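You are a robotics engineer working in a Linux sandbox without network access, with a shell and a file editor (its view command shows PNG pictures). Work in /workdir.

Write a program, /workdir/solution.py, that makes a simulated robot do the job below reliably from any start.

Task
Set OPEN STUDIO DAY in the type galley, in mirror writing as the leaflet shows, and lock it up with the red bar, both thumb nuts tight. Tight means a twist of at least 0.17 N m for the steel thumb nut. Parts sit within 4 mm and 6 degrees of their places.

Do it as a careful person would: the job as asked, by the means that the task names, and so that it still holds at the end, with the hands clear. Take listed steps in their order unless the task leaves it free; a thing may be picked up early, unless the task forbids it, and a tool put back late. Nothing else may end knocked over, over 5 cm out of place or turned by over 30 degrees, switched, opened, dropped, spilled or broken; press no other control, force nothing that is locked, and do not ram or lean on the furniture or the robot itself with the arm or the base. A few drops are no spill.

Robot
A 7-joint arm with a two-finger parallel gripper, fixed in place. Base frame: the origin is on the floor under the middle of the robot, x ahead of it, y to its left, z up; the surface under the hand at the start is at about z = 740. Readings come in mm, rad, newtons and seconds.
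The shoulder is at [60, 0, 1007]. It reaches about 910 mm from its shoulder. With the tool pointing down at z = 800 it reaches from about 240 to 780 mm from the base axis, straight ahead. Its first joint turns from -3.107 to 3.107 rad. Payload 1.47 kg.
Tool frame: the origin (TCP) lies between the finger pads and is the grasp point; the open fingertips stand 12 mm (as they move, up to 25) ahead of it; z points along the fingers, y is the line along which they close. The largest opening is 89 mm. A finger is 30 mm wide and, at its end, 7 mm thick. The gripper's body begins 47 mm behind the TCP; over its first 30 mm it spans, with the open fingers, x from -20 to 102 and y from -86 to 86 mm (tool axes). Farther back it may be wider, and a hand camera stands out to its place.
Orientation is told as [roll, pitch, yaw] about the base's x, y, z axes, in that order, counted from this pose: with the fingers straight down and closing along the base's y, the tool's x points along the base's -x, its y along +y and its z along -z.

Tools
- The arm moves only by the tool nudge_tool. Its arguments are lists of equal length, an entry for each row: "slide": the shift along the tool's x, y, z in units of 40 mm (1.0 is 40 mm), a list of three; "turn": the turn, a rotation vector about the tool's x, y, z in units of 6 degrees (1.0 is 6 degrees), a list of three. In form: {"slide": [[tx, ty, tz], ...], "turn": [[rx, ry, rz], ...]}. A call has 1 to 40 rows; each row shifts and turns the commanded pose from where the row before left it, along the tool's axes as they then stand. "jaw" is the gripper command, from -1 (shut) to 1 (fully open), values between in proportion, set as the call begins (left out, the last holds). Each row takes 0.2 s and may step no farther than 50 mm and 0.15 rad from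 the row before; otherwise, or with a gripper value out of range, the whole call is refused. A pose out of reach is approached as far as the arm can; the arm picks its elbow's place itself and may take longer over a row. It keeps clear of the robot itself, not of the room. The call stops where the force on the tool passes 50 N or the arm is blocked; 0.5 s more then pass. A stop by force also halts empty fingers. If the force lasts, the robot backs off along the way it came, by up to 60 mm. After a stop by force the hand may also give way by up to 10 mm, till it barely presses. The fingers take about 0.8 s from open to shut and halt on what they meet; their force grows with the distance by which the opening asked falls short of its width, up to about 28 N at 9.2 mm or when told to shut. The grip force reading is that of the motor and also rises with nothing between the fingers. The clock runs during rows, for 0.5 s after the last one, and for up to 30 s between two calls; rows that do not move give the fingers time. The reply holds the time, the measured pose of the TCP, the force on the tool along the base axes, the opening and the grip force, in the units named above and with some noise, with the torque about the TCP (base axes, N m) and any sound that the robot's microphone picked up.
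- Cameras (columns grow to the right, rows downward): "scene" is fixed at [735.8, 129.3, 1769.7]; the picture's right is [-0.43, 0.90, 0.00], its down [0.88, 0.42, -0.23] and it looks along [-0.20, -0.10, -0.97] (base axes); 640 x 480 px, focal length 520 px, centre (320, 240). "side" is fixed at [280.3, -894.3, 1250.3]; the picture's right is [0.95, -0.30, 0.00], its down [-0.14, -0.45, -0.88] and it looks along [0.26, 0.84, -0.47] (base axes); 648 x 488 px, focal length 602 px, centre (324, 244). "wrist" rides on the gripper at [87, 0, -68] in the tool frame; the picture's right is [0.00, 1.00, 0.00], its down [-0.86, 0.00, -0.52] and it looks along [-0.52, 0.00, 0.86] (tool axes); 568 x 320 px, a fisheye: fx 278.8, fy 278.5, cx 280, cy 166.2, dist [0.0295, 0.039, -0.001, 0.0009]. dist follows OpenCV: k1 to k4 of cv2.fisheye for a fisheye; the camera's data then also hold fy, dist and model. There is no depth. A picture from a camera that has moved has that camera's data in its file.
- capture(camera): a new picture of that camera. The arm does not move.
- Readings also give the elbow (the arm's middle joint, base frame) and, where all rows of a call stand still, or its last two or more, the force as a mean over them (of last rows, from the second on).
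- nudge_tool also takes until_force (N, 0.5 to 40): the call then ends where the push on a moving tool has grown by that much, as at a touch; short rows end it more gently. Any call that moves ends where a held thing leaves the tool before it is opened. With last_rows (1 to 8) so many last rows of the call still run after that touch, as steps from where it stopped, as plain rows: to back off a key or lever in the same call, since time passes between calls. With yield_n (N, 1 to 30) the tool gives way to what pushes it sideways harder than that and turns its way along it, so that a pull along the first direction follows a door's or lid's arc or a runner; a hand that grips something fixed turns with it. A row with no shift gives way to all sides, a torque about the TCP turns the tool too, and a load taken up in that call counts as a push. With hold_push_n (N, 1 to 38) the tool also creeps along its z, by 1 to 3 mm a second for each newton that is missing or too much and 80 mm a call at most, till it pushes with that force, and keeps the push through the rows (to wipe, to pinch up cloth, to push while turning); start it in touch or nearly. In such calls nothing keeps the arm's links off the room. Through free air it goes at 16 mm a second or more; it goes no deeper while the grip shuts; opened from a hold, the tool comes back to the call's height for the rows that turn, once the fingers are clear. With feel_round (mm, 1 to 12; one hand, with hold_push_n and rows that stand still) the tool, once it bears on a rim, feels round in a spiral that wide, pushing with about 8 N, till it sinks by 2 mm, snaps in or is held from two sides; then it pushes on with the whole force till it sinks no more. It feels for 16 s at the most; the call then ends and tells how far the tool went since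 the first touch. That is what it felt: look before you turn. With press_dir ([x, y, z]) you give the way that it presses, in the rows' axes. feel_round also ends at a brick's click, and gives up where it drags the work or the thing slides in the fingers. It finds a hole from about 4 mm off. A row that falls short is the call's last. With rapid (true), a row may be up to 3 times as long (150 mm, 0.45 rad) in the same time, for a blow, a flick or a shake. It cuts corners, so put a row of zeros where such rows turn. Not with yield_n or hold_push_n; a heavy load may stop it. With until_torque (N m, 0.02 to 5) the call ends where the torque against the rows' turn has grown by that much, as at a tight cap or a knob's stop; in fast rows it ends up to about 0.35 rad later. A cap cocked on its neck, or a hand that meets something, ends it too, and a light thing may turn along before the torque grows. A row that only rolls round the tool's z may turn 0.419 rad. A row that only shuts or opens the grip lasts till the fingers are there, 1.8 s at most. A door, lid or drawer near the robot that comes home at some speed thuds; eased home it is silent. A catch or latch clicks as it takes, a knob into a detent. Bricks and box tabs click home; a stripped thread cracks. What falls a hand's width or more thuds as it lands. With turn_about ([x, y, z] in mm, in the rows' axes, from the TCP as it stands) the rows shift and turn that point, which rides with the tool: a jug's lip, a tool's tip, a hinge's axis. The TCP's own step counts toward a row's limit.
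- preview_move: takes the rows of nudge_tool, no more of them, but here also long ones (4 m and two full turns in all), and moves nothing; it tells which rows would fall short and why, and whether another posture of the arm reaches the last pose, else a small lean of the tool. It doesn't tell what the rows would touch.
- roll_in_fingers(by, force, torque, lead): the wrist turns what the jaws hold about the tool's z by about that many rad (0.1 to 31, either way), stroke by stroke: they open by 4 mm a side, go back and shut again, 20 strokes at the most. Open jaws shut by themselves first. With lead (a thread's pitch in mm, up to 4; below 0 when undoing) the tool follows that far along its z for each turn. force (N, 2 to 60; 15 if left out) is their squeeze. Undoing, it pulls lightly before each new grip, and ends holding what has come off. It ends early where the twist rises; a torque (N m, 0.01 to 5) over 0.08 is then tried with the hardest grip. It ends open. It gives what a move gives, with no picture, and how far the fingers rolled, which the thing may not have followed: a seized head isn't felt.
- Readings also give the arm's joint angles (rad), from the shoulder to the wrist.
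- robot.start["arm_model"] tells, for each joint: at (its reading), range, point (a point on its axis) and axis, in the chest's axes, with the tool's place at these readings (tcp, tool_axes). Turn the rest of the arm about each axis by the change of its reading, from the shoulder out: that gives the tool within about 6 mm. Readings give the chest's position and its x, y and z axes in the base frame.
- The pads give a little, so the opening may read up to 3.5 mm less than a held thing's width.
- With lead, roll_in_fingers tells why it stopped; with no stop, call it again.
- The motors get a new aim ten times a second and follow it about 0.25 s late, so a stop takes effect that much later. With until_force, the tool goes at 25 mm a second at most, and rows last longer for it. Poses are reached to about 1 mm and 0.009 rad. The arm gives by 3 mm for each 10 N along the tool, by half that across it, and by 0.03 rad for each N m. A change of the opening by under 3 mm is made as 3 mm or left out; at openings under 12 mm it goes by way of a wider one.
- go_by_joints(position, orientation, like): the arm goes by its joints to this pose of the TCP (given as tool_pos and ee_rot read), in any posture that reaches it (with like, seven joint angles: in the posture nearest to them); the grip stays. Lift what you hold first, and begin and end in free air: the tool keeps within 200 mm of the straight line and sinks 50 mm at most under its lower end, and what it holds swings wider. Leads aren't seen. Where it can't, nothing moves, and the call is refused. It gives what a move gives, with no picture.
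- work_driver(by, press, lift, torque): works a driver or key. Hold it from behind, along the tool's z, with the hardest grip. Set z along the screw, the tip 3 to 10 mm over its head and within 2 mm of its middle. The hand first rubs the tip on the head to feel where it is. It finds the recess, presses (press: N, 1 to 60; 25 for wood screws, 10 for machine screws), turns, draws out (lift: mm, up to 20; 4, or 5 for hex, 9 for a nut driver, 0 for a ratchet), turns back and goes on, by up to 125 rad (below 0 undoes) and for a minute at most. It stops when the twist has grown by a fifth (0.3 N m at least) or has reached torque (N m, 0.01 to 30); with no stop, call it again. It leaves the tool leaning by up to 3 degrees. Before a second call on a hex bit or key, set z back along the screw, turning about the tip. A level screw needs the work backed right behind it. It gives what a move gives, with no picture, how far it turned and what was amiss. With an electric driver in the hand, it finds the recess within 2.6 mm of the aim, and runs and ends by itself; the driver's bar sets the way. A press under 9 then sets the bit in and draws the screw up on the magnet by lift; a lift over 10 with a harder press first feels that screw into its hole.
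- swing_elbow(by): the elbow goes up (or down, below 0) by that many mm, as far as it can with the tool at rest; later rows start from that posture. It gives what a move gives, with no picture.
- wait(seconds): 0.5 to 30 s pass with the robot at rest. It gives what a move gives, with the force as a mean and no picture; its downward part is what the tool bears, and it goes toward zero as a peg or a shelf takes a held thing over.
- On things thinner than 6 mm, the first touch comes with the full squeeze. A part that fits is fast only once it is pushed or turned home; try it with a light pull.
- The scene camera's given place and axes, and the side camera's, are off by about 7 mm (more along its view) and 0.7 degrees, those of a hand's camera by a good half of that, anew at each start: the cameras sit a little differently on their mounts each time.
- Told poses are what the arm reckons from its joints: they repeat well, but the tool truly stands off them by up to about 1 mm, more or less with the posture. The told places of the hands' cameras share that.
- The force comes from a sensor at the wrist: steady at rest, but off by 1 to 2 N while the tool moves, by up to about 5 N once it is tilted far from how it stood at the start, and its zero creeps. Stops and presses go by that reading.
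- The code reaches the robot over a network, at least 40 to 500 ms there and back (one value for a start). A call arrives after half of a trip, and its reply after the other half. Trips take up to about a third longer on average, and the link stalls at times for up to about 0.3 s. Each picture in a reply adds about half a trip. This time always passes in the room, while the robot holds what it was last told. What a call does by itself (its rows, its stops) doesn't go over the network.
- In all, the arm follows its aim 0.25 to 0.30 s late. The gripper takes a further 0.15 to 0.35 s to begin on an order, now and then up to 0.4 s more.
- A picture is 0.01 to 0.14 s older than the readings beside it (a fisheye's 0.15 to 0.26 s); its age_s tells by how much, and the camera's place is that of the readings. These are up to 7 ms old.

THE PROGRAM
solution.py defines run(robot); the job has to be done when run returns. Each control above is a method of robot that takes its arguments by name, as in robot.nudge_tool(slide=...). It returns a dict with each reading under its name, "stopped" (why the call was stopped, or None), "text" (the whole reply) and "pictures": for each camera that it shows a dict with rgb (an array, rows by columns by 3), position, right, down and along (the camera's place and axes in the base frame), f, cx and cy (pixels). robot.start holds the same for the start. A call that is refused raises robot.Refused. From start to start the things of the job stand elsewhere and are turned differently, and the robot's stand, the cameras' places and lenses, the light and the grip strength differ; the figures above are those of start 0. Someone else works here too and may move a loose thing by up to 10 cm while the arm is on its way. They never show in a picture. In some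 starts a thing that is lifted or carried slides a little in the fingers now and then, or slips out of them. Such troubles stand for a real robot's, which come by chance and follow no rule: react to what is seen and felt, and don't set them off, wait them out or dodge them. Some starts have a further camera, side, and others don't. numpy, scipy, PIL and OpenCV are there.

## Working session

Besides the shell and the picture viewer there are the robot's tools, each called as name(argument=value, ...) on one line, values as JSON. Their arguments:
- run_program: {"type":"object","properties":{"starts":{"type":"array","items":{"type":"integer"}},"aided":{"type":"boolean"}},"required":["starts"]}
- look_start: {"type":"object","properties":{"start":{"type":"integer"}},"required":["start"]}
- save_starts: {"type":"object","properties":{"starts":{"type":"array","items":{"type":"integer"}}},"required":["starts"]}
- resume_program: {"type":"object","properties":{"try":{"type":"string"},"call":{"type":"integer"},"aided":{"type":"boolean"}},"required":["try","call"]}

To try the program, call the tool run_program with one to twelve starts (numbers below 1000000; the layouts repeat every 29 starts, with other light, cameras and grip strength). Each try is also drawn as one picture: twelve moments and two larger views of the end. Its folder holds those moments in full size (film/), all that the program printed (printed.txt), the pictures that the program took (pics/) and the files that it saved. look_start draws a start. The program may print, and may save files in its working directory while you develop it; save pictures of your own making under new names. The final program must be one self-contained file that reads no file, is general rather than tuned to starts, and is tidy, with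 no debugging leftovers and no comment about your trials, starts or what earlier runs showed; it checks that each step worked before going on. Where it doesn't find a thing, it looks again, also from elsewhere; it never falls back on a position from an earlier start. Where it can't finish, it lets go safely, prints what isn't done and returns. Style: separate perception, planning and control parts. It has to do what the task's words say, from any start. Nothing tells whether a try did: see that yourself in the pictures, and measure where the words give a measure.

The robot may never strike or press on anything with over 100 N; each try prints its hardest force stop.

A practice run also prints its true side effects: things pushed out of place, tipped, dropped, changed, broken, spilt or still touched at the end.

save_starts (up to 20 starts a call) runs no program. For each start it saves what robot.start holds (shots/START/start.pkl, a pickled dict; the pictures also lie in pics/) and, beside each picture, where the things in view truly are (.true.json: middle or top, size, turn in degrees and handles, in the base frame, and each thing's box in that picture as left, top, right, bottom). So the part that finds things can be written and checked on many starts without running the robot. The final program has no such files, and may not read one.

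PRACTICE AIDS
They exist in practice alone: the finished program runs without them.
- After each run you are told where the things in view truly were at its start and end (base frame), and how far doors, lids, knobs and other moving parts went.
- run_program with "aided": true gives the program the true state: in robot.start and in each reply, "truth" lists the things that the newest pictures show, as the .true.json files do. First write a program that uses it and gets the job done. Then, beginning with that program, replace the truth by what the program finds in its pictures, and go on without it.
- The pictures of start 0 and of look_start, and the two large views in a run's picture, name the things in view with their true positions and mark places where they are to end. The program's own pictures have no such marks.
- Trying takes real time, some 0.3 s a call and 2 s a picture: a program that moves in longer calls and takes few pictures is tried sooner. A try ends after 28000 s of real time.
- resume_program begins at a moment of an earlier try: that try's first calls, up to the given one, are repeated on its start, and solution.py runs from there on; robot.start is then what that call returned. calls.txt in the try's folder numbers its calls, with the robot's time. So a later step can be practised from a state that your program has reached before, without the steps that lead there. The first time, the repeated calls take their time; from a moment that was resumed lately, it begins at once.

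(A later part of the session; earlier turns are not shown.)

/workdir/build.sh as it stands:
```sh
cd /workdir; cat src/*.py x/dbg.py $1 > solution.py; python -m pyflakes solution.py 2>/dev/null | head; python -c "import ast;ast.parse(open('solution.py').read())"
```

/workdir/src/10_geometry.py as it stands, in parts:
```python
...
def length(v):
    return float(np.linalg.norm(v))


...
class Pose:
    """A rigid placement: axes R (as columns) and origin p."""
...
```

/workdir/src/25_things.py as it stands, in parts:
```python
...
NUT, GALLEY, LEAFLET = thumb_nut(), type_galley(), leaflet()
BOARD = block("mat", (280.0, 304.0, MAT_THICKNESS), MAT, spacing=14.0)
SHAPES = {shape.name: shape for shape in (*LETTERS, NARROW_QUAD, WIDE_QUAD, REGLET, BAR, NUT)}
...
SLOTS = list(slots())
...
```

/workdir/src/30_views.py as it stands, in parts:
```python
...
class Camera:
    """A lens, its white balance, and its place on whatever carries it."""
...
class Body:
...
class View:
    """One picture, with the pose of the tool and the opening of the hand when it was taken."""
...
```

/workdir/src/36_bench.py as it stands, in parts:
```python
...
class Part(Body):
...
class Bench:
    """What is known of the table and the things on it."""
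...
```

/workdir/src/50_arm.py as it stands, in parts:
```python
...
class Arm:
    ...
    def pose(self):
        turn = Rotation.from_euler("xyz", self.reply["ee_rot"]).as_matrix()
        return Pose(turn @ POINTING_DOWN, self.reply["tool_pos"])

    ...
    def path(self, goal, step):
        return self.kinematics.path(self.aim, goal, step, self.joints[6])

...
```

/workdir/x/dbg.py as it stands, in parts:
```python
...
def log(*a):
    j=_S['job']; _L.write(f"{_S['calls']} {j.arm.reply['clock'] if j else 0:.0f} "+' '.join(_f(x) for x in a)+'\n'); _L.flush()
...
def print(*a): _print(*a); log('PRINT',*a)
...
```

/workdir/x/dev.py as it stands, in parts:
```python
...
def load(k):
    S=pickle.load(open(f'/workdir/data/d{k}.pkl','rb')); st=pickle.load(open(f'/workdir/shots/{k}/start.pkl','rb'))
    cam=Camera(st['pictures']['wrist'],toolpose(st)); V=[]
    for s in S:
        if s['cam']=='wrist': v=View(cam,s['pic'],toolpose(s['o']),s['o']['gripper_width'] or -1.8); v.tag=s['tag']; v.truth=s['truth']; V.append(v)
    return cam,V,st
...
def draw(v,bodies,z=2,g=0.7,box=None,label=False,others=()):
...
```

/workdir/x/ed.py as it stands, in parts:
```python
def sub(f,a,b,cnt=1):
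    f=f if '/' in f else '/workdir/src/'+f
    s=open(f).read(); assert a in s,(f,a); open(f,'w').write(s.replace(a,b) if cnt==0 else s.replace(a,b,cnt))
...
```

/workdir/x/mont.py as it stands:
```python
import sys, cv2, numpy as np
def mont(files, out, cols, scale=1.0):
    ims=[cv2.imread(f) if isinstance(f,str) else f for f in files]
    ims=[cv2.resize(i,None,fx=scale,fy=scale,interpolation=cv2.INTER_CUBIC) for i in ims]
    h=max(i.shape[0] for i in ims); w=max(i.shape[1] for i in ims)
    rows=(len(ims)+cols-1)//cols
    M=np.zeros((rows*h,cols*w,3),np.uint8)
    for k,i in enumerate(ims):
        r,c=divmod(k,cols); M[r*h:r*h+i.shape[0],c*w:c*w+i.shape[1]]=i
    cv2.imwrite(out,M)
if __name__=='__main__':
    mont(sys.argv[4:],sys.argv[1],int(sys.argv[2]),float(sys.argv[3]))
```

```bash
cd /workdir && cat src/54_hand.py src/56_job.py x/dbg.py x/dev.py x/ed.py
```

```text
# =============================================================================
# Control: handling the parts
# =============================================================================

STANDOFF, HOVER, TOUCH, PUSH = 42.0, 29.0, 3.0, 3.2
NUT_TORQUE, NUT_LEAD = 0.28, 1.2


class Hand:
    """Takes, carries, sets and pushes parts, and checks each step by sight and touch."""

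    def __init__(self, arm, scout):
        self.arm, self.scout, self.bench, self.planner = arm, scout, scout.bench, scout.planner
        self.part = self.grip = None

    # ---- taking and carrying

    def take(self, part, grip):
        arm, planner = self.arm, self.planner
        opening = grip.width + 2 * (planner.taking_spread(part, grip) or TAKING_SPREAD)
        self.scout.fly(part.pose @ grip.hold @ Pose(None, -STANDOFF * Z), opening)
        expected = part.pose
        if not self.bench.confirm(part, [self.scout.look()]):
            self.bench.parts.remove(part)
            raise Setback(f"the {part.name} is not where it was", expected.p)
        if length(part.pose.p - expected.p) > 5 or planner.taking_spread(part, grip) is None:
            raise Setback(f"the {part.name} has shifted")
        goal = part.pose @ grip.hold
        arm.settle(goal @ Pose(None, -(STANDOFF - 12) * Z), within=0.6)
        if not arm.probe(goal.R[:, 2] * (STANDOFF - 12), 4, step=3):
            self._miss(part, "the fingers met something on the way down")
        arm.follow([arm.aim])
        hold = part.pose.inverse() @ arm.pose
        arm.set_opening(0)
        log("gripped", part.name, arm.opening, grip.width, arm.force)
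        if abs(arm.opening - grip.width + 0.5) > 2.6:
            arm.set_opening(max(opening, arm.opening + 5))
            self._miss(part, f"the fingers did not close on the {part.name} as they should")
        self.part, self.grip = part, Grip(self._centred(hold, grip.hold), arm.opening)
        self._track()

    @staticmethod
    def _centred(hold, planned):
        """The hold once the closing fingers have squared the part and drawn it to their middle."""
        R = rotation_between(hold.R[:, 1], planned.R[:, 1]) @ hold.R
        return Pose(R, hold.p - R[:, 1] * (hold.p @ R[:, 1]))

    def _miss(self, part, why):
        self.arm.move(self.arm.aim @ Pose(None, -STANDOFF * Z), step=10)
        self.bench.parts.remove(part)
        raise Setback(why, part.pose.p)

    def _track(self):
        """Moves the model of the held part with the tool, or gives it up if it has left the fingers."""
        part = self.part
        if self.arm.opening < self.grip.width - 3 or "left" in (self.arm.reply["stopped"] or ""):
            self.part = None
            self.bench.parts.remove(part)
            raise Setback(f"the {part.name} slipped out", self.arm.pose.p)
        part.pose = self.arm.pose @ self.grip.hold.inverse()

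    def carry(self, goal):
        """Takes the held part to a pose."""
        rig = [*bare_hand(self.grip.width), Body(self.part.shape, self.grip.hold.inverse())]
        route = self.planner.route(self.arm.aim, goal @ self.grip.hold, rig, [self.part])
        for pose in route:
            try:
                self.arm.move(pose, step=12 if length((pose.p - self.arm.aim.p)[:2]) < 1 else 30, rest=pose is route[-1])
            finally:
                self._track()

    def look_in_hand(self):
        """Measures how the part now sits in the fingers."""
        view = self.scout.look()
        pose = self.bench.held_pose(self.part, view)
        if pose is None:
            raise Setback(f"the {self.part.name} does not sit in the fingers as it should")
        self.part.pose, self.grip.hold = pose, pose.inverse() @ view.tool
        return view

    def lower(self, by, step=2.0):
        """Lowers the held part until it touches. True if it did."""
        touched = not self.arm.probe(-Z * by, TOUCH, step)
        self._track()
        return touched

    def release(self, spread):
        self.arm.set_opening(self.grip.width + 2 * spread + 0.6)
        self.part = None
        self.arm.move(self.arm.aim @ Pose(None, -STANDOFF * Z), step=10, rest=1)

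    # ---- laying a part down

    def lay_down(self, goal):
        """Lays the held part down on the bench, and finds it again there."""
        part = self.part
        self.carry(goal.shifted(Z * 12))
        try:
            self.look_in_hand()
        except Setback:
            pass
        rig = bare_hand(self.grip.width, 5)
        if clearance(rig, [goal @ self.grip.hold], self.planner.obstacles([part]))[0] > 0:
            self.arm.move(goal.shifted(Z * 12) @ self.grip.hold, step=10)
        self.lower(20)
        self.release(5)
        self.bench.parts.remove(part)
        self.scout.search(part.pose.p)

    def let_go(self):
        """Frees the hand of what it holds, on a free place if there is one."""
        part, planner = self.part, self.planner
        plan = planner.laying(part, [self.grip], planner.free_spots(part), 2)
        if plan:
            return self.lay_down(plan.goal)
        self.lower(120)
        self.release(5)
        self.bench.parts.remove(part)
        self.scout.search(part.pose.p)

    # ---- setting a part in the galley

    def _aim_over(self, slot, turn, height, bias):
        """Holds the part over its landing place, as seen afresh. Gives the place and the gap beside it."""
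        bench, part = self.bench, self.part

        def hover(place):
            return bench.galley.pose @ Pose(turn, np.r_[place[:2] + bias, height + part.shape.high[2]])

        self.carry(hover(self.planner.landing(slot)[0])) if not np.any(bias) else self.arm.move(
            hover(self.planner.landing(slot)[0]) @ self.grip.hold, step=8, rest=1)
        self._track()
        view = self.look_in_hand()
        if not bench.track_galley([view]):
            raise Setback("the galley has been moved", bench.galley.pose.p)
        place, gap = self.planner.landing(slot)
        if not np.isfinite(self._room(slot, turn)):
            raise Setback(f"the {part.name} has slid too far in the fingers")
        self.arm.settle(hover(place) @ self.grip.hold, self.grip.hold.local(part.shape.corners), 0.35)
        self._track()
        return place, gap

    def _room(self, slot, turn):
        place, gap = self.planner.landing(slot)
        poses = [self.bench.galley.pose @ Pose(turn, place + X * gap * share) @ self.grip.hold for share in (0, 1 - slot.ends_line)]
        least = clearance(bare_hand(self.grip.width, RELEASE_SPREAD), poses, self.planner.obstacles([self.part])).min()
        log("room", least)
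        return 0 if least > -0.3 else np.inf

    def _height(self):
        """How high the held part's foot is over the galley's bed."""
        return self.bench.galley.pose.local(self.part.pose.p)[2] - self.part.shape.high[2]

    def _seat(self, part, slot, place, turn):
        part.slot, part.flat, part.pose = slot, True, self.bench.galley.pose @ Pose(turn, place)

    def set_type(self, slot, turn):
        """Sets a letter, quad or reglet a little short of its line, close against what stands to its right."""
        part, bias = self.part, np.zeros(2)
        for attempt in range(6):
            place, gap = self._aim_over(slot, turn, HOVER, bias)
            self.lower(self._height() + 2.0)
            log("down", part.name, self._height(), self.bench.galley.pose.local(part.pose.p) - place, gap, self.arm.reply["stopped"])
            if self._height() < 2.5:
                break
            on_wall = self._height() < WALL_HEIGHT + 1.5 and slot.ends_line
            side = (-1) ** attempt * (attempt + 1) if slot.shape is REGLET else 1 if on_wall else -1
            bias = bias + [0.8 * side + 1e-3, 0]
        else:
            raise Setback(f"the {part.name} does not go down into the galley")
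        if not slot.ends_line:
            self.arm.move(self.arm.aim.shifted(Z * 0.8))
            self.arm.probe(self.bench.galley.pose.R[:, 0] * (gap - bias[0] + 1.0), PUSH - 0.5, step=0.6)
            self._track()
            log("packed", self.bench.galley.pose.local(part.pose.p) - place, self.arm.force, self.arm.reply["stopped"])
        place[:2] = self.bench.galley.pose.local(part.pose.p)[:2]
        self.release(RELEASE_SPREAD)
        self._seat(part, slot, place, turn)
        view = self.scout.look()
        self.bench.track_galley([view])
        self.bench.review([view], [other for other in self.bench.parts if other.slot and other.slot.line == slot.line])
        log("set", part.name, *(self.bench.offset(part) if part in self.bench.parts else ["LOST"]))

    def _thread(self, slot, turn, reach):
        """Lowers the held part over the studs until its foot is at a height or it bears on something."""
        for bias in [np.zeros(2), *(ring(4)[:, :2] * 0.8), *(ring(6)[:, :2] * 1.5)]:
            self._aim_over(slot, turn, STUD_HEIGHT + 6, bias)
            self.lower(self._height() - reach, 1.2)
            log("thread", self._height(), self.bench.galley.pose.local(self.part.pose.p) - slot.place, self.arm.reply["stopped"])
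            yield self._height()

    def set_bar(self, slot, turn):
        part = self.part
        if not any(height < BAR_DROP + 3 for height in self._thread(slot, turn, BAR_DROP)):
            raise Setback("the red bar does not go over the studs")
        self.release(RELEASE_SPREAD)
        self._seat(part, slot, slot.place, turn)

    def screw_on(self, slot):
        """Sets the held nut on its stud and turns it until it is tight."""
        arm, part, galley = self.arm, self.part, self.bench.galley
        yaw, stroke = self.planner.free_arc(slot)
        turn = galley.pose.R.T @ tool_axes(yaw) @ self.grip.hold.R.T
        turn = rotation_between(turn[:, 2], Z) @ turn
        next(self._thread(slot, turn, STUD_HEIGHT - 4))
        self.part, total = None, 0.0
        self._seat(part, slot, slot.place, turn)
        while total < 60:
            total += arm.roll(stroke, force=15, torque=NUT_TORQUE, lead=NUT_LEAD)
            log("rolled", total, arm.reply["stopped"], self.bench.galley.pose.local(arm.pose.p), arm.joints[6], arm.opening, arm.reply["wrist_torque"])
            if arm.reply["stopped"]:
                break
            rise = max(0, STUD_HEIGHT - BAR.size[2] - total * NUT_LEAD / math.tau)
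            tips = self.bench.galley.pose(slot.place) + Z * (rise + NUT.high[2] - 7.5)
            arm.move(Pose(tool_axes(yaw), tips + Z * fingertip(2 * NUT_RADIUS)), rest=1)
        arm.move(arm.aim.shifted(Z * STANDOFF), step=10)

    # ---- strokes with the shut fingers

    def _begin_stroke(self, strokes):
        if not strokes:
            raise Setback("there is no room for the fingers")
        start = strokes[0][0]
        self.scout.fly(start.shifted(Z * 28), 0)
        self.arm.settle(start.shifted(Z * 24), within=0.6)
        if not self.arm.probe(-Z * 24, 4, step=3):
            self.arm.move(start.shifted(Z * STANDOFF), step=10)
            raise Setback("the fingers met something on the way down", start.p)
        return strokes[0]

    def close_up(self, part):
        """Pushes a set part, and the line behind it, up toward the head of the galley."""
        arm, bench = self.arm, self.bench
        start, end = self._begin_stroke(self.planner.closing_stroke(part))
        way, far = unit(end.p - start.p), length(end.p - start.p)
        if far < 5 or arm.probe(way * (far - 4), PUSH):
            arm.probe(way * min(far, 4), PUSH, step=0.6)
        log("pushed", part.name, (end.p - arm.pose.p) @ way, arm.force, arm.reply["stopped"])
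        arm.move(arm.aim.shifted(-3 * way), step=3)
        for other in bench.parts:
            if other is part or (other.slot and other.slot.line < part.slot.line):
                place = bench.galley.pose.local(other.pose.p)
                other.pose = other.pose.shifted(bench.galley.pose.R[:, 1] * (other.slot.place[1] - place[1]))

    def tip_over(self, part, strokes):
        """Rolls a long part onto its foot with the shut fingertips."""
        self.arm.follow(self._begin_stroke(strokes)[1:], until_force=5)
        self.arm.move(self.arm.aim.shifted(Z * STANDOFF), step=10)
        self.bench.parts.remove(part)
        self.scout.search(part.pose.p)


# =============================================================================
# Control: the job
# =============================================================================

MOST_STEPS, MOST_STEPS_PER_SLOT = 200, 16


class Job:
    """Fills the slots in the leaflet's order, always going by what is seen now."""

    def __init__(self, robot):
        self.robot, self.arm, self.bench = robot, Arm(robot), Bench()
        self.scout = Scout(robot, self.arm, self.bench)
        self.planner, self.hand = self.scout.planner, Hand(self.arm, self.scout)
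        self.closed_lines = set()

    def open_slots(self):
        filled = [part.slot for part in self.bench.parts]
        return [slot for slot in SLOTS if slot not in filled]

    def run(self):
        self.scout.survey()
        if self.bench.missing:
            self.scout.search()
        self.work()

    def work(self):
        steps, setback = collections.Counter(), None
        while self.open_slots():
            slot = self.open_slots()[0]
            steps[slot] += 1
            if steps[slot] > MOST_STEPS_PER_SLOT:
                return
            try:
                if setback:
                    self.recover(*setback.args)
                setback = None
                self.advance(slot)
            except Setback as trouble:
                print(f"Setback: {trouble.args[0]}.")
                setback = trouble
        self.scout.check_forme(2)

    def recover(self, _why, place=None):
        if self.hand.part:
            self.hand.let_go()
        if place is not None:
            self.scout.search(place)

    def advance(self, slot):
        """Takes one step toward filling a slot."""
        bench = self.bench
        if slot.shape is not REGLET and slot.line > 0 and slot.line - 1 not in self.closed_lines and slot.shape is not NUT:
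            return self.close_up(slot.line - 1)
        loose = [part for part in bench.parts if part.shape is slot.shape and not part.slot]
        if not loose:
            return self.scout.search()
        strays = bench.strays()
        part = max(loose, key=lambda part: (part in strays, bench.frame.local(part.pose.p)[1]))
        hindrance = self.planner.burden(part) or next((stray for stray in strays if stray is not part), None)
        if (hindrance or part).doubtful:
            return self.scout.inspect(hindrance or part)
        plan = None if hindrance else self.planner.setting(part, slot)
        if plan is None:
            return self.rearrange(hindrance or part)
        turn = bench.galley.pose.R.T @ plan.goal.R
        log("== slot", SLOTS.index(slot), part.name, part.pose.p, plan.cost)
        self.hand.take(part, plan.grip)
        if slot.shape is NUT:
            self.hand.screw_on(slot)
        elif slot.shape is BAR:
            self.hand.set_bar(slot, turn)
            self.scout.check_forme()
        else:
            self.hand.set_type(slot, turn)

    def rearrange(self, part):
        """Rights a part, or brings it to a free place, or else clears a neighbour away from it."""
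        planner, wrong = self.planner, wrongness(part.shape, upper_face(part.pose.R))
        log("== rearrange", part.name, part.pose.p, wrong, part.flat)
        if wrong and part.flat and part.shape in (REGLET, BAR):
            strokes = planner.tipping_stroke(part)
            if strokes:
                return self.hand.tip_over(part, strokes)
        plans = itertools.chain((planner.relaying(part, righting) for righting in ([1, 0] if wrong else [0])),
                                (planner.relaying(other, 0) for other in planner.neighbours(part)))
        plan = next(filter(None, plans), None)
        if plan is None:
            self.bench.parts.remove(part)
            raise Setback(f"found no grip on the {part.name}", part.pose.p)
        self.hand.take(plan.part, plan.grip)
        self.hand.lay_down(plan.goal)

    def close_up(self, line):
        """Pushes the lines that are set up to the head, and checks that they are there."""
        bench = self.bench
        for part in [part for part in bench.parts if part.slot and part.slot.line == line]:
            self.hand.close_up(part)
        self.scout.check_forme()
        offsets = [bench.offset(part) for part in bench.parts if part.slot]
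        log("closed", [(part.name, *bench.offset(part)) for part in bench.parts if part.slot])
        if all(abs(shift[1]) < 2.0 for shift, _ in offsets):
            self.closed_lines.add(line)


def run(robot):
    Job(robot).run()


# ---- development only
import pickle, time, traceback
np.set_printoptions(precision=2,suppress=True,linewidth=220)
def _f(x):
    if isinstance(x,(float,np.floating)): return f'{x:.3f}' if abs(x)<0.2 else f'{x:.2f}'
    if isinstance(x,np.ndarray): return '['+' '.join(_f(float(v)) for v in x.ravel())+']'
    if isinstance(x,(tuple,list)): return '('+' '.join(_f(v) for v in x)+')'
    return str(x)[:70]
_L=open('log.txt','w'); _S=dict(n=0,job=None,calls=0,t=time.time())
def log(*a):
    j=_S['job']; _L.write(f"{_S['calls']} {j.arm.reply['clock'] if j else 0:.0f} "+' '.join(_f(x) for x in a)+'\n'); _L.flush()
_print=print
def print(*a): _print(*a); log('PRINT',*a)
class _Robot:
    def __init__(s,r): s.r=r; s.start=r.start; s.Refused=r.Refused; s.last=None
    def __getattr__(s,n):
        def f(**k):
            _S['calls']+=1
            try: o=getattr(s.r,n)(**k)
            except s.Refused as e: _S['calls']-=1; log('REFUSED',n,str(e)[:70],str(e)[70:140]); raise
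            if n=='capture': s.last=o
            if o.get('stopped') and 'force on the tool changed' not in o['stopped']: log('STOP',n,o['stopped'][:70],o['stopped'][70:140],o['stopped'][140:])
            for key in o:
                if key not in _KEYS: log('KEY',key,o[key])
            return o
        return f
_KEYS={'stopped','clock','tool_pos','ee_rot','force','mean force','wrist_torque','gripper_width','grip_force','joint angles','elbow','chest position','chest axes','fingers rolled','strokes','text','pictures','truth','taken'}
def _state():
    j=_S['job']; B=j.bench; t=lambda b:(b.name,b.pose.R,b.pose.p)
    return dict(parts=[(*t(p),p.flat,SLOTS.index(p.slot) if p.slot else None) for p in B.parts],galley=B.galley and t(B.galley),leaflet=B.leaflet and t(B.leaflet),mats=[t(m) for m in B.mats],
        table=B.table,frame=B.frame and (B.frame.R,B.frame.p),mount=(j.scout.camera.mount.R,j.scout.camera.mount.p),closed=set(j.closed_lines),calls=_S['calls'])
_look=Scout.look
def look(s):
    v=_look(s); o=s.robot.last; _S['n']+=1; pic=dict(o['pictures']['wrist']); pic['rgb']=cv2.imencode('.png',pic['rgb'])[1]
    pickle.dump(dict(pic=pic,tool=(v.tool.R,v.tool.p),opening=v.opening,balance=s.camera.balance,truth=o.get('truth'),state=_state()),open(f"v{_S['n']:03d}.pkl",'wb')); log('view',_S['n']); return v
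Scout.look=look
_work=Job.work
def work(s):
    B=s.bench; log('SURVEY table',B.table,'mount',s.scout.camera.mount.p,'missing',dict(B.missing),'real',time.time()-_S['t'])
    _work(s)
    for p in B.parts: log('END',p.name,*(B.offset(p) if p.slot else ['loose']))
Job.work=work
_init=Job.__init__
def init(s,r): _init(s,r); _S['job']=s
Job.__init__=init
_run=run
def run(robot):
    try: _run(_Robot(robot))
    except Exception: log('CRASH'); _L.write(traceback.format_exc()); _L.flush(); _print(traceback.format_exc()[-600:])
    log('DONE real',time.time()-_S['t'],'cpu',time.process_time())
import sys,pickle,time,glob,os
for f in sorted(glob.glob('/workdir/src/*.py')): exec(compile(open(f).read(),f,'exec'))
from mont import mont
def log(*a): pass
np.set_printoptions(precision=2,suppress=True,linewidth=200)
def toolpose(o): return Pose(Rotation.from_euler('xyz',o['ee_rot']).as_matrix()@POINTING_DOWN,o['tool_pos'])
def load(k):
    S=pickle.load(open(f'/workdir/data/d{k}.pkl','rb')); st=pickle.load(open(f'/workdir/shots/{k}/start.pkl','rb'))
    cam=Camera(st['pictures']['wrist'],toolpose(st)); V=[]
    for s in S:
        if s['cam']=='wrist': v=View(cam,s['pic'],toolpose(s['o']),s['o']['gripper_width'] or -1.8); v.tag=s['tag']; v.truth=s['truth']; V.append(v)
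    return cam,V,st
def bgr(v,g=0.7): return (255*(np.clip(v.colour[:,:,::-1],0,255)/255.)**g).astype('uint8')
def draw(v,bodies,z=2,g=0.7,box=None,label=False,others=()):
    im=cv2.resize(bgr(v,g),None,fx=z,fy=z,interpolation=cv2.INTER_CUBIC)
    for b in bodies:
        for u in v.project(b.pose(visible_edges(v,b,others)['point'])): cv2.circle(im,tuple(np.int32((u+.5)*z*8-4)),5,(255,0,255),-1,cv2.LINE_AA,3)
        if label: cv2.putText(im,b.name[:2],tuple(np.int32(np.clip(v.project(b.pose.p+20*Z)*z,-99,9999))),0,0.5,(0,255,255),1)
    if box is not None:
        u=np.int32(v.project(np.array(box[0],float))*z); h=int(box[1]*z)
        im=cv2.getRectSubPix(im,(2*h,2*h),(float(u[0]),float(u[1])))
    return im
def sub(f,a,b,cnt=1):
    f=f if '/' in f else '/workdir/src/'+f
    s=open(f).read(); assert a in s,(f,a); open(f,'w').write(s.replace(a,b) if cnt==0 else s.replace(a,b,cnt))
def between(f,a,b,new):
    f=f if '/' in f else '/workdir/src/'+f
    s=open(f).read(); i=s.index(a); j=s.index(b,i) if b else len(s); open(f,'w').write(s[:i]+new+s[j:])
```

```bash
cd /workdir && bash build.sh && wc -l solution.py
```

```text
2391 solution.py
```

run_program(starts=[0], aided=true)

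```text
start 0: the program ran to its end; ended at 781 s after 394 calls; force stops 0; side effects: none; picture: runs/012_start0/film.png
truly, at the start (base frame, mm): type galley middle [624.0, -93.0, 753.0], turned -87.0 degrees; wood letter o sort middle [532.0, 168.0, 761.0], turned -152.0 degrees; wood letter p sort middle [720.0, 186.0, 761.0], turned 125.0 degrees; wood letter e sort middle [662.0, 75.0, 761.0], turned -60.0 degrees; wood letter n sort middle [570.0, 106.0, 761.0], turned -66.0 degrees; narrow spacing quad middle [463.0, -169.0, 748.0], turned -86.0 degrees; wood reglet middle [451.0, 163.0, 757.0], turned -90.0 degrees; wood letter s sort middle [537.0, 296.0, 761.0], turned 113.0 degrees; wood letter t sort middle [475.0, 36.0, 756.0], turned 108.0 degrees; wood letter u sort middle [604.0, 159.0, 761.0], turned -92.0 degrees; wood letter d sort middle [680.0, 295.0, 761.0], turned -86.0 degrees; wood letter i sort middle [712.0, -425.0, 761.0], turned -6.0 degrees; wood letter o sort middle [731.0, -261.0, 761.0], turned -61.0 degrees; wood reglet middle [545.0, -335.0, 757.0], turned -90.0 degrees; wood letter d sort middle [703.0, -363.0, 761.0], turned -88.0 degrees; wood letter a sort middle [604.0, 227.0, 761.0], turned -93.0 degrees
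truly, at the end (base frame, mm): type galley middle [624.0, -93.0, 753.0], turned -87.0 degrees; wood letter o sort middle [675.0, -155.0, 758.0], turned 93.0 degrees; wood letter p sort middle [674.0, -125.0, 758.0], turned -87.0 degrees; wood letter e sort middle [673.0, -100.0, 758.0], turned -87.0 degrees; wood letter n sort middle [670.0, -71.0, 758.0], turned -87.0 degrees; narrow spacing quad middle [669.0, -34.0, 754.0], turned -87.0 degrees; wood reglet middle [630.0, -93.0, 754.0], turned -87.0 degrees; wood letter s sort middle [537.0, 296.0, 761.0], turned 113.0 degrees; wood letter t sort middle [475.0, 36.0, 756.0], turned 108.0 degrees; wood letter u sort middle [604.0, 159.0, 761.0], turned -92.0 degrees; wood letter d sort middle [680.0, 295.0, 761.0], turned -86.0 degrees; wood letter i sort middle [712.0, -425.0, 761.0], turned -6.0 degrees; wood letter o sort middle [731.0, -261.0, 761.0], turned -61.0 degrees; wood reglet middle [545.0, -335.0, 757.0], turned -90.0 degrees; wood letter d sort middle [703.0, -363.0, 761.0], turned -88.0 degrees; wood letter a sort middle [604.0, 227.0, 761.0], turned -93.0 degrees
Setback: the fingers met something on the way down.
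Setback: the fingers met something on the way down.
Setback: the fingers met something on the way down.
Setback: the fingers met something on the way down.
Setback: the fingers met something on the way down.
Setback: the fingers met something on the way down.
Setback: the fingers met something on the way down.
Setback: the fingers met something on the way down.
Setback: the fingers met something on the way down.
Setback: the fingers met something on the way down.
Setback: the fingers met something on the way down.
Setback: the fingers met something on the way down.
Setback: the fingers met something on the way down.
Setback: the fingers met something on the way down.
Setback: the fingers met something on the way down.
Setback: the fingers met something on the way down.
```

```bash
cd /workdir && ls runs/012_start0 | head -20; head -150 runs/012_start0/log.txt | cut -c1-200
```

```text
calls.txt
film
film.png
log.txt
pics
printed.txt
solution.py
v001.pkl
v002.pkl
v003.pkl
v004.pkl
v005.pkl
v006.pkl
v007.pkl
v008.pkl
v009.pkl
v010.pkl
v011.pkl
v012.pkl
v013.pkl
1 0 KEY joints allow a turn about the tool's z of (6.11 -0.87)
3 5 KEY joints allow a turn about the tool's z of (3.32 -2.79)
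4 6 view 1
5 6 KEY joints allow a turn about the tool's z of (3.32 -2.79)
6 9 KEY joints allow a turn about the tool's z of (4.19 -2.44)
7 12 view 2
8 12 KEY joints allow a turn about the tool's z of (3.67 -2.27)
9 15 view 3
10 15 KEY joints allow a turn about the tool's z of (4.19 -3.49)
11 18 view 4
12 18 KEY joints allow a turn about the tool's z of (3.84 -3.84)
13 20 view 5
14 20 KEY joints allow a turn about the tool's z of (2.62 -3.32)
15 23 view 6
16 23 KEY joints allow a turn about the tool's z of (3.49 -3.84)
17 25 view 7
18 25 KEY joints allow a turn about the tool's z of (3.14 -3.67)
19 28 view 8
20 28 KEY joints allow a turn about the tool's z of (3.49 -3.49)
21 30 view 9
22 30 KEY joints allow a turn about the tool's z of (3.84 -3.32)
23 33 view 10
24 33 KEY joints allow a turn about the tool's z of (3.84 -2.97)
25 36 view 11
25 36 SURVEY table 740.04 mount [85.02 -2.03 -66.49] missing {} real 80.52
25 36 == slot 0 O [531.68 167.91 760.54] 0.83
26 36 KEY joints allow a turn about the tool's z of (3.84 -2.97)
27 68 KEY joints allow a turn about the tool's z of (3.14 -3.67)
28 72 view 12
28 72 confirm O True 0.74 103.50 0.74 1557.35 (0.153 0.014)
29 72 KEY joints allow a turn about the tool's z of (3.32 -3.49)
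29 74   settle [0.57 0.35 0.25] [0.007 0.002 -0.003]
30 74 KEY joints allow a turn about the tool's z of (3.84 -3.67)
31 77 KEY joints allow a turn about the tool's z of (3.84 -3.67)
32 78 KEY joints allow a turn about the tool's z of (3.84 -3.67)
32 80 gripped O 40.00 40.00 [0.30 0.020 0.34]
33 80 KEY joints allow a turn about the tool's z of (3.32 -3.49)
34 82 KEY joints allow a turn about the tool's z of (2.09 -4.71)
35 85 KEY joints allow a turn about the tool's z of (2.09 -4.71)
36 87 view 13
36 87 held O 0.52 85.50 [-0.31 0.000 3.39] [0.000 -0.047 -0.009]
36 87 room 3.36
37 87 KEY joints allow a turn about the tool's z of (2.09 -4.89)
37 89   settle [-0.128 0.139 -0.26] [0.004 0.002 0.002]
38 89 KEY joints allow a turn about the tool's z of (2.09 -4.89)
38 89 KEY stopped in row 16 the force on the tool changed by as much as was asked; the commanded p
38 93 down O 1.17 [0.36 0.85 1.17] 3.00 stopped in row 16: the force on the tool changed by as much as was ask
39 93 KEY joints allow a turn about the tool's z of (2.09 -4.89)
40 94 KEY joints allow a turn about the tool's z of (2.09 -4.89)
40 96 packed [2.55 0.37 1.86] [1.30 2.40 -0.30] None
41 96 KEY joints allow a turn about the tool's z of (2.09 -4.89)
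42 97 KEY joints allow a turn about the tool's z of (2.09 -4.89)
43 99 view 14
43 99 confirm O True 0.63 84.50 0.69 1554.48 (0.44 0.010)
43 99 set O [0.92 -13.91 -0.000] 0.010
43 99 == slot 1 P [719.81 186.33 760.54] 1.14
44 99 KEY joints allow a turn about the tool's z of (2.09 -4.89)
45 101 KEY joints allow a turn about the tool's z of (1.92 -4.54)
46 104 view 15
46 104 confirm P True 0.65 83.50 0.71 1394.08 (0.46 0.004)
47 104 KEY joints allow a turn about the tool's z of (1.92 -4.54)
47 106   settle [0.33 -0.28 0.85] [0.003 -0.000 -0.005]
48 106 KEY joints allow a turn about the tool's z of (1.92 -4.54)
49 109 KEY joints allow a turn about the tool's z of (1.92 -4.54)
50 110 KEY joints allow a turn about the tool's z of (1.92 -4.54)
50 112 gripped P 40.00 40.00 [0.130 -0.130 0.030]
51 112 KEY joints allow a turn about the tool's z of (1.92 -4.54)
52 114 KEY joints allow a turn about the tool's z of (5.24 -1.75)
53 118 KEY joints allow a turn about the tool's z of (5.24 -1.75)
54 120 view 16
54 120 held P 0.56 55.50 [1.51 0.000 -1.39] [-0.000 0.001 -0.003]
54 120 room 2.76
55 120 KEY joints allow a turn about the tool's z of (5.24 -1.75)
55 122   settle [-0.073 0.131 0.90] [0.001 0.002 0.001]
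56 122 KEY joints allow a turn about the tool's z of (5.24 -1.75)
56 122 KEY stopped in row 16 the force on the tool changed by as much as was asked; the commanded p
56 126 down P 2.60 [0.45 0.184 2.60] 3.00 stopped in row 16: the force on the tool changed by as much as was ask
57 126 KEY joints allow a turn about the tool's z of (5.24 -1.75)
58 128 view 17
58 128 held P 0.56 55.50 [-0.075 0.000 0.101] [0.000 0.003 -0.000]
58 128 room 2.82
59 128 KEY joints allow a turn about the tool's z of (5.24 -1.75)
59 129   settle [-0.022 0.26 -0.21] [-0.003 0.002 0.000]
60 129 KEY joints allow a turn about the tool's z of (5.24 -1.75)
60 129 KEY stopped in row 15 the force on the tool changed by as much as was asked; the commanded p
60 133 down P 2.50 [-0.27 0.23 2.50] 3.00 stopped in row 15: the force on the tool changed by as much as was ask
61 133 KEY joints allow a turn about the tool's z of (5.24 -1.75)
62 135 view 18
62 135 held P 0.55 55.50 [0.086 -0.000 -0.115] [-0.000 0.001 -0.003]
62 135 room 2.78
63 135 KEY joints allow a turn about the tool's z of (5.24 -1.75)
63 137   settle [0.51 0.30 0.27] [-0.004 0.002 -0.000]
64 137 KEY joints allow a turn about the tool's z of (5.24 -1.75)
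64 138   settle [-0.092 -0.004 0.166] [0.007 -0.003 -0.000]
65 138 KEY joints allow a turn about the tool's z of (5.24 -1.75)
65 138 KEY stopped in row 16 the force on the tool changed by as much as was asked; the commanded p
65 142 down P 2.77 [-1.18 0.23 2.77] 3.00 stopped in row 16: the force on the tool changed by as much as was ask
66 142 KEY joints allow a turn about the tool's z of (5.24 -1.75)
67 144 view 19
67 144 held P 0.58 55.50 [-0.143 0.000 0.137] [-0.000 0.003 -0.000]
67 144 room 2.90
68 144 KEY joints allow a turn about the tool's z of (5.24 -1.75)
68 146   settle [-0.37 0.54 0.39] [0.005 -0.003 -0.003]
69 146 KEY joints allow a turn about the tool's z of (5.24 -1.75)
69 147   settle [0.134 0.143 -0.71] [0.000 0.005 -0.003]
70 147 KEY joints allow a turn about the tool's z of (5.24 -1.75)
70 147 KEY stopped in row 16 the force on the tool changed by as much as was asked; the commanded p
70 151 down P 2.41 [-2.05 -0.054 2.41] 3.00 stopped in row 16: the force on the tool changed by as much as was ask
71 151 KEY joints allow a turn about the tool's z of (5.24 -1.75)
72 152 KEY joints allow a turn about the tool's z of (5.24 -1.75)
72 152 KEY stopped in row 9 the force on the tool changed by as much as was asked; the commanded p
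72 155 packed [0.025 0.163 3.70] [0.100 1.30 -0.100] stopped in row 9: the force on the tool changed by as much as was aske
73 155 KEY joints allow a turn about the tool's z of (5.24 -1.75)
74 156 KEY joints allow a turn about the tool's z of (5.24 -1.75)
75 158 view 20
75 158 confirm O True 0.66 78.50 0.52 1087.96 (0.95 0.005)
75 158 confirm P True 0.73 83.50 0.88 906.16 (2.94 0.001)
75 158 set P [0.84 -14.31 -0.000] 0.001
75 158 == slot 2 E [661.31 75.09 760.54] 0.95
76 158 KEY joints allow a turn about the tool's z of (5.24 -1.75)
77 160 KEY joints allow a turn about the tool's z of (5.58 -1.57)
78 162 view 21
78 162 confirm E True 0.73 87.50 0.74 1300.92 (0.86 0.011)
79 162 KEY joints allow a turn about the tool's z of (5.58 -1.57)
79 164   settle [-0.22 0.134 -0.55] [0.001 0.003 0.004]
80 164 KEY joints allow a turn about the tool's z of (5.58 -1.57)
81 167 KEY joints allow a turn about the tool's z of (5.58 -1.57)
82 168 KEY joints allow a turn about the tool's z of (5.58 -1.57)
82 170 gripped E 40.00 40.00 [0.28 -0.010 0.020]
83 170 KEY joints allow a turn about the tool's z of (5.58 -1.57)
84 172 KEY joints allow a turn about the tool's z of (5.24 -1.75)
85 174 KEY joints allow a turn about the tool's z of (5.24 -1.75)
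86 175 view 22
86 175 held E 0.69 61.50 [0.36 0.000 -0.42] [-0.000 0.015 -0.001]
86 175 room 3.95
87 175 KEY joints allow a turn about the tool's z of (5.24 -1.75)
87 177   settle [-0.105 0.72 -0.73] [0.000 -0.004 -0.002]
88 177 KEY joints allow a turn about the tool's z of (5.24 -1.75)
88 178   settle [-0.005 0.52 0.57] [0.000 -0.004 -0.002]
89 178 KEY joints allow a turn about the tool's z of (5.24 -1.75)
89 179   settle [-0.61 0.116 -0.23] [-0.003 0.005 -0.002]
90 179 KEY joints allow a turn about the tool's z of (5.24 -1.75)
90 181   settle [0.49 -0.68 0.174] [0.006 0.009 0.007]
91 181 KEY joints allow a turn about the tool's z of (5.24 -1.75)
92 182 KEY joints allow a turn about the tool's z of (5.24 -1.75)
92 182 KEY stopped in row 16 the force on the tool changed by as much as was asked; the commanded p
92 186 down E 1.53 [0.55 0.54 1.53] 3.00 stopped in row 16: the force on the tool changed by as much as was ask
93 186 KEY joints allow a turn about the tool's z of (5.24 -1.75)
94 187 KEY joints allow a turn about the tool's z of (5.24 -1.75)
94 189 packed [2.86 -0.26 1.91] [0.20 2.70 -0.100] None
```

View /workdir/runs/012_start0/film.png

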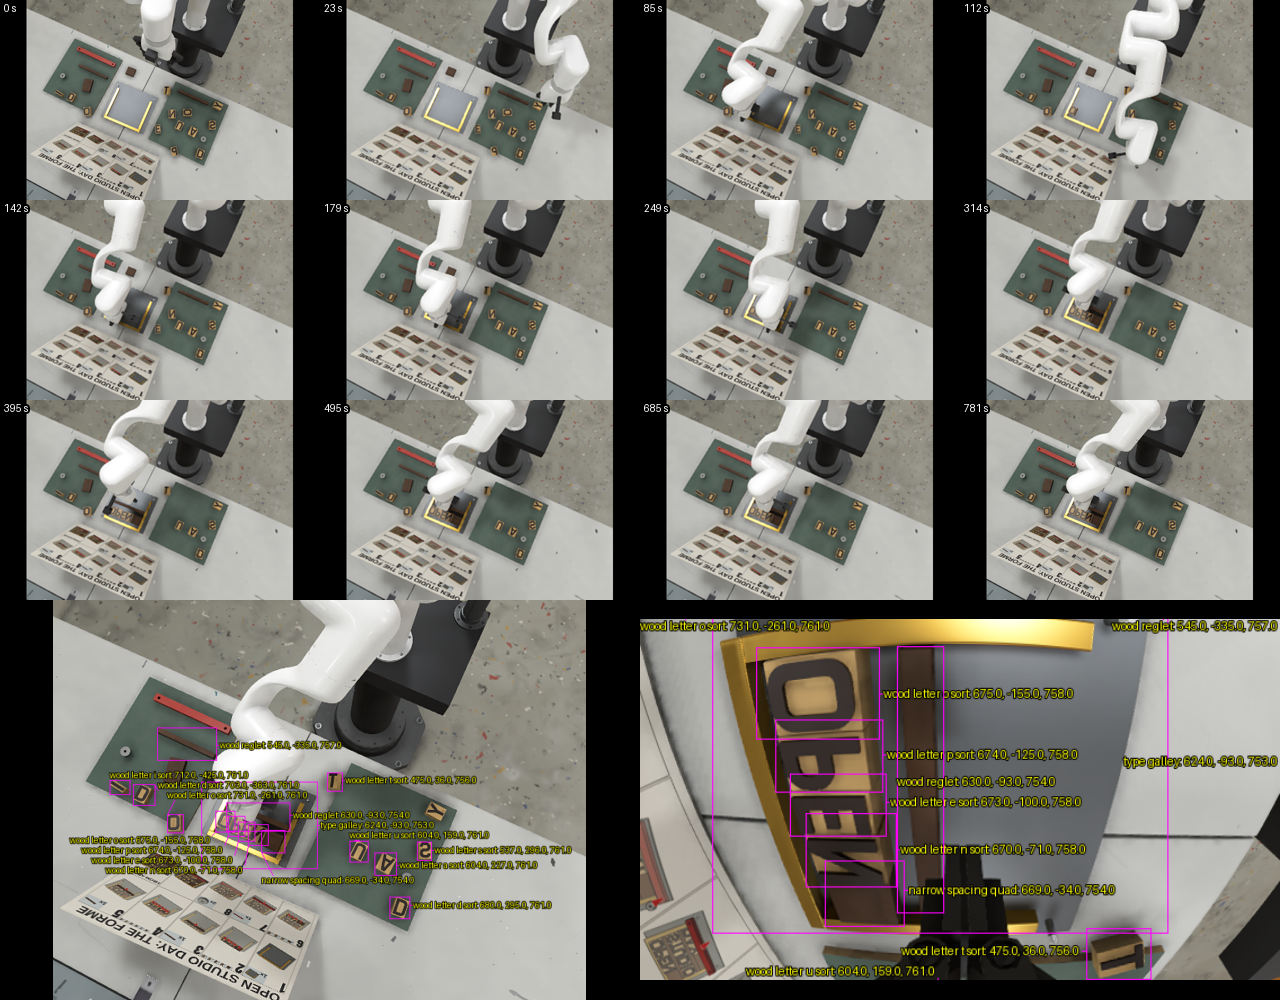

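```bash
cd /workdir && python - <<'E'
import sys; sys.path.insert(0,'x')
from ed import *
sub('x/dbg.py',"if key not in _KEYS: log('KEY',key,o[key])","if key not in _KEYS and not key.startswith(('joints allow','stopped in row')): log('KEY',key,o[key])")
E
grep -v KEY runs/012_start0/log.txt | sed -n '95,190p' | cut -c1-140; grep -v KEY runs/012_start0/log.txt | grep -n "stopped in row" | head -1; sed -n '1,3p;36,42p' runs/012_start0/calls.txt | cut -c1-300
```

```text
121 231 confirm E True 0.78 65.50 0.77 171.24 (0.47 0.010)
121 231 confirm O True 0.50 68.50 0.59 789.82 (0.54 0.012)
121 231 confirm P True 0.72 55.50 0.77 104.22 (0.47 0.000)
121 231 confirm N True 0.75 102.50 0.80 1125.10 (0.47 0.005)
121 231 set N [1.64 -14.02 -0.000] 0.005
121 231 == slot 4 narrow quad [462.63 -168.63 747.79] 0.69
125 236 view 27
125 236 confirm narrow quad True 0.67 53.00 0.68 1805.43 (0.86 0.005)
126 238   settle [-0.101 -0.45 0.052] [0.003 0.002 -0.002]
129 243 gripped narrow quad 40.00 40.00 [0.50 -0.010 -0.20]
133 249 view 28
133 249 held narrow quad 0.60 35.00 [0.164 0.000 -1.44] [0.000 -0.083 0.003]
133 249 room 3.16
134 251   settle [-0.35 0.40 -0.167] [-0.000 0.003 0.002]
135 252   settle [0.154 -0.60 -0.067] [-0.000 0.003 0.002]
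136 254   settle [0.25 0.20 0.63] [0.003 -0.005 -0.006]
137 255   settle [-0.146 0.101 -0.67] [-0.001 0.003 0.002]
138 258 down narrow quad 4.27 [-0.32 0.121 4.27] 1.67 stopped in row 15: the force on the tool changed by as much as was ask
140 260 view 29
140 260 held narrow quad 0.64 35.00 [-0.87 0.000 2.21] [-0.000 0.051 0.001]
140 260 room 4.24
141 262   settle [-0.188 0.89 -0.54] [0.001 0.002 -0.005]
142 263   settle [0.41 -0.009 0.96] [-0.001 0.002 0.006]
143 264   settle [0.31 -0.009 -0.44] [-0.001 0.001 -0.005]
144 266   settle [-0.79 -0.61 -0.24] [-0.001 0.002 0.006]
146 271 down narrow quad 1.04 [1.07 0.006 1.04] 1.67 stopped in row 16: the force on the tool changed by as much as was ask
149 274 view 30
149 274 confirm narrow quad True 0.81 39.00 0.56 1510.74 (1.08 0.010)
149 274 confirm E True 0.66 58.50 0.38 33.34 (0.60 0.007)
149 274 confirm O True 0.64 55.50 0.59 669.87 (0.68 0.004)
149 274 confirm P True 0.68 57.50 0.91 25.13 (0.38 0.000)
149 274 confirm N True 0.79 82.50 0.67 658.92 (1.08 0.013)
149 274 set narrow quad [0.65 -14.99 -0.000] 0.010
149 274 == slot 5 reglet [450.51 163.37 756.79] 0.87
152 282 view 31
152 282 confirm reglet True 0.64 92.00 0.78 1901.82 (0.81 0.004)
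153 284   settle [0.77 1.14 1.52] [0.004 0.002 -0.001]
154 285   settle [0.074 0.74 0.22] [0.004 0.002 -0.001]
155 287   settle [0.27 0.036 -0.78] [-0.005 -0.002 -0.001]
158 292 gripped reglet 12.80 12.50 [0.110 0.39 0.21]
162 298 view 32
162 298 held reglet 0.68 62.00 [1.49 -0.000 -0.54] [0.000 -0.004 0.001]
162 298 room 2.38
163 300   settle [-0.57 0.63 0.76] [-0.001 0.005 -0.004]
164 301   settle [-0.065 -0.170 -0.24] [0.003 -0.003 -0.004]
165 305 down reglet 1.74 [0.46 0.004 1.74] 1.55 stopped in row 16: the force on the tool changed by as much as was ask
168 309 view 33
168 309 confirm reglet True 0.66 83.00 0.84 1912.29 (1.59 0.000)
168 309 set reglet [1.83 -34.87 -0.000] 0.000
172 314   settle [0.060 0.47 0.48] [0.000 -0.003 -0.004]
174 319 PRINT Setback: the fingers met something on the way down.
177 324 view 34
179 329 view 35
181 335 view 36
181 335 confirm narrow quad True 0.51 135.00 0.77 5485.18 (1.53 0.012)
181 335 confirm reglet True 0.62 315.00 0.63 7578.10 (3.30 0.003)
181 335 confirm T False 0.70 168.50 0.61 2738.75 (0.136 0.008)
181 335 confirm E True 0.51 233.00 0.59 2577.29 (1.76 0.001)
181 335 confirm O True 0.53 220.50 0.46 3759.43 (2.18 0.007)
181 335 confirm P True 0.50 231.50 0.62 2782.56 (1.50 0.012)
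181 335 confirm N True 0.63 284.00 0.65 3801.94 (1.15 0.002)
185 343   settle [-0.035 1.05 0.076] [0.002 0.000 -0.003]
186 344   settle [-0.44 -0.147 -0.22] [0.002 0.000 -0.003]
188 348 PRINT Setback: the fingers met something on the way down.
191 354 view 37
193 360 view 38
195 365 view 39
195 365 confirm narrow quad True 0.50 133.00 0.77 5363.44 (0.173 0.001)
195 365 confirm reglet True 0.63 315.00 0.64 7568.55 (0.21 0.001)
195 365 confirm T False 0.70 164.50 0.63 2699.15 (0.117 0.003)
195 365 confirm E True 0.50 245.00 0.57 2609.25 (0.188 0.003)
195 365 confirm O True 0.49 224.50 0.45 3971.37 (0.20 0.001)
195 365 confirm P True 0.49 208.50 0.61 2761.88 (0.27 0.037)
195 365 confirm N True 0.59 285.00 0.64 3854.52 (0.168 0.000)
199 373   settle [0.41 1.25 0.176] [-0.000 0.002 -0.007]
200 374   settle [-0.186 0.049 -0.124] [-0.000 0.002 0.002]
202 379 PRINT Setback: the fingers met something on the way down.
205 384 view 40
207 389 view 41
209 395 view 42
209 395 confirm narrow quad True 0.56 132.00 0.78 5366.70 (0.168 0.003)
209 395 confirm reglet True 0.56 315.00 0.62 7549.45 (0.165 0.001)
209 395 confirm T False 0.70 163.50 0.64 2673.60 (0.196 0.004)
209 395 confirm E True 0.47 239.00 0.57 2605.23 (0.23 0.001)
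209 395 confirm O True 0.51 230.50 0.45 3951.28 (0.085 0.012)
209 395 confirm P True 0.47 212.50 0.61 2784.03 (0.46 0.007)
209 395 confirm N True 0.58 282.00 0.65 3830.70 (0.141 0.001)
213 404   settle [0.78 0.80 -0.024] [0.002 0.003 -0.007]
214 405   settle [-0.42 0.30 -0.42] [0.002 0.003 -0.007]
216 409 PRINT Setback: the fingers met something on the way down.
219 415 view 43
221 420 view 44
223 426 view 45
223 426 confirm narrow quad True 0.53 132.00 0.80 5336.76 (0.191 0.002)
223 426 confirm reglet True 0.62 315.00 0.64 7556.64 (0.39 0.001)
223 426 confirm T False 0.69 163.50 0.64 2692.14 (0.20 0.008)
22:38 93 down O 1.17 [0.36 0.85 1.17] 3.00 stopped in row 16: the force on the tool changed by as much as was ask
1 1.6 s nudge_tool
2 5.2 s go_by_joints
3 6.5 s nudge_tool
36 87.1 s capture
37 88.6 s nudge_tool
38 92.7 s nudge_tool
39 93.7 s nudge_tool
40 95.9 s nudge_tool
41 97.3 s nudge_tool
42 99.4 s nudge_tool
```

```bash
cd /workdir && cat >> x/dev.py <<'E'
def rload(run,n):
    d=pickle.load(open(glob.glob(f'/workdir/runs/{run}*/v{n:03d}.pkl')[0],'rb')); pic=dict(d['pic']); pic['rgb']=cv2.imdecode(pic['rgb'],1)
    tool=Pose(*d['tool']); cam=Camera(pic,tool); cam.balance=d['balance']; s=d['state']; cam.mount=Pose(*s['mount'])
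    v=View(cam,pic,tool,d['opening']); v.truth=d['truth']; v.pic=pic
    B=Bench(); B.table=s['table']; B.frame=s['frame'] and Pose(*s['frame']); B.mats=[Body(BOARD,Pose(R,p)) for _,R,p in s['mats']]
    if s['galley']: B.galley=Body(GALLEY,Pose(*s['galley'][1:]))
    if s['leaflet']: B.leaflet=Body(LEAFLET,Pose(*s['leaflet'][1:]))
    B.parts=[Part(SHAPES[nm],Pose(R,p),[v],{},flat,None if k is None else SLOTS[k]) for nm,R,p,flat,k in s['parts']]
    return v,B
def inhand(v,B): return min(B.parts,key=lambda p:length(p.pose.p-v.tool.p))
E
cat x/mont.py; cat > x/r1.py <<'E'
from dev import *
ims=[]
for n in (13,16,22,28,32,33):
    v,B=rload('012',n); p=inhand(v,B)
    ims.append(draw(v,[p,B.galley],z=2,others=B.parts)[200:,250:900])
    if n==13: print(v.truth[:2] if v.truth else None)
cv2.imwrite('/workdir/v/a.png',np.vstack([np.hstack(ims[i:i+2]) for i in (0,2,4)]))
E
cd x && python r1.py
```

```text
import sys, cv2, numpy as np
def mont(files, out, cols, scale=1.0):
    ims=[cv2.imread(f) if isinstance(f,str) else f for f in files]
    ims=[cv2.resize(i,None,fx=scale,fy=scale,interpolation=cv2.INTER_CUBIC) for i in ims]
    h=max(i.shape[0] for i in ims); w=max(i.shape[1] for i in ims)
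    rows=(len(ims)+cols-1)//cols
    M=np.zeros((rows*h,cols*w,3),np.uint8)
    for k,i in enumerate(ims):
        r,c=divmod(k,cols); M[r*h:r*h+i.shape[0],c*w:c*w+i.shape[1]]=i
    cv2.imwrite(out,M)
if __name__=='__main__':
    mont(sys.argv[4:],sys.argv[1],int(sys.argv[2]),float(sys.argv[3]))
[{'name': 'type galley', 'centre': [624.0, -93.0, 753.0], 'size': [220.0, 189.0, 26.0], 'yaw': -87.0, 'tilt': 0, 'foot_top_z': [740.0, 766.0]}, {'name': 'wood letter o sort', 'centre': [675.0, -153.0, 782.0], 'size': [32.0, 40.0, 23.0], 'yaw': 93.0, 'tilt': 3, 'foot_top_z': [770.0, 795.0]}]
```

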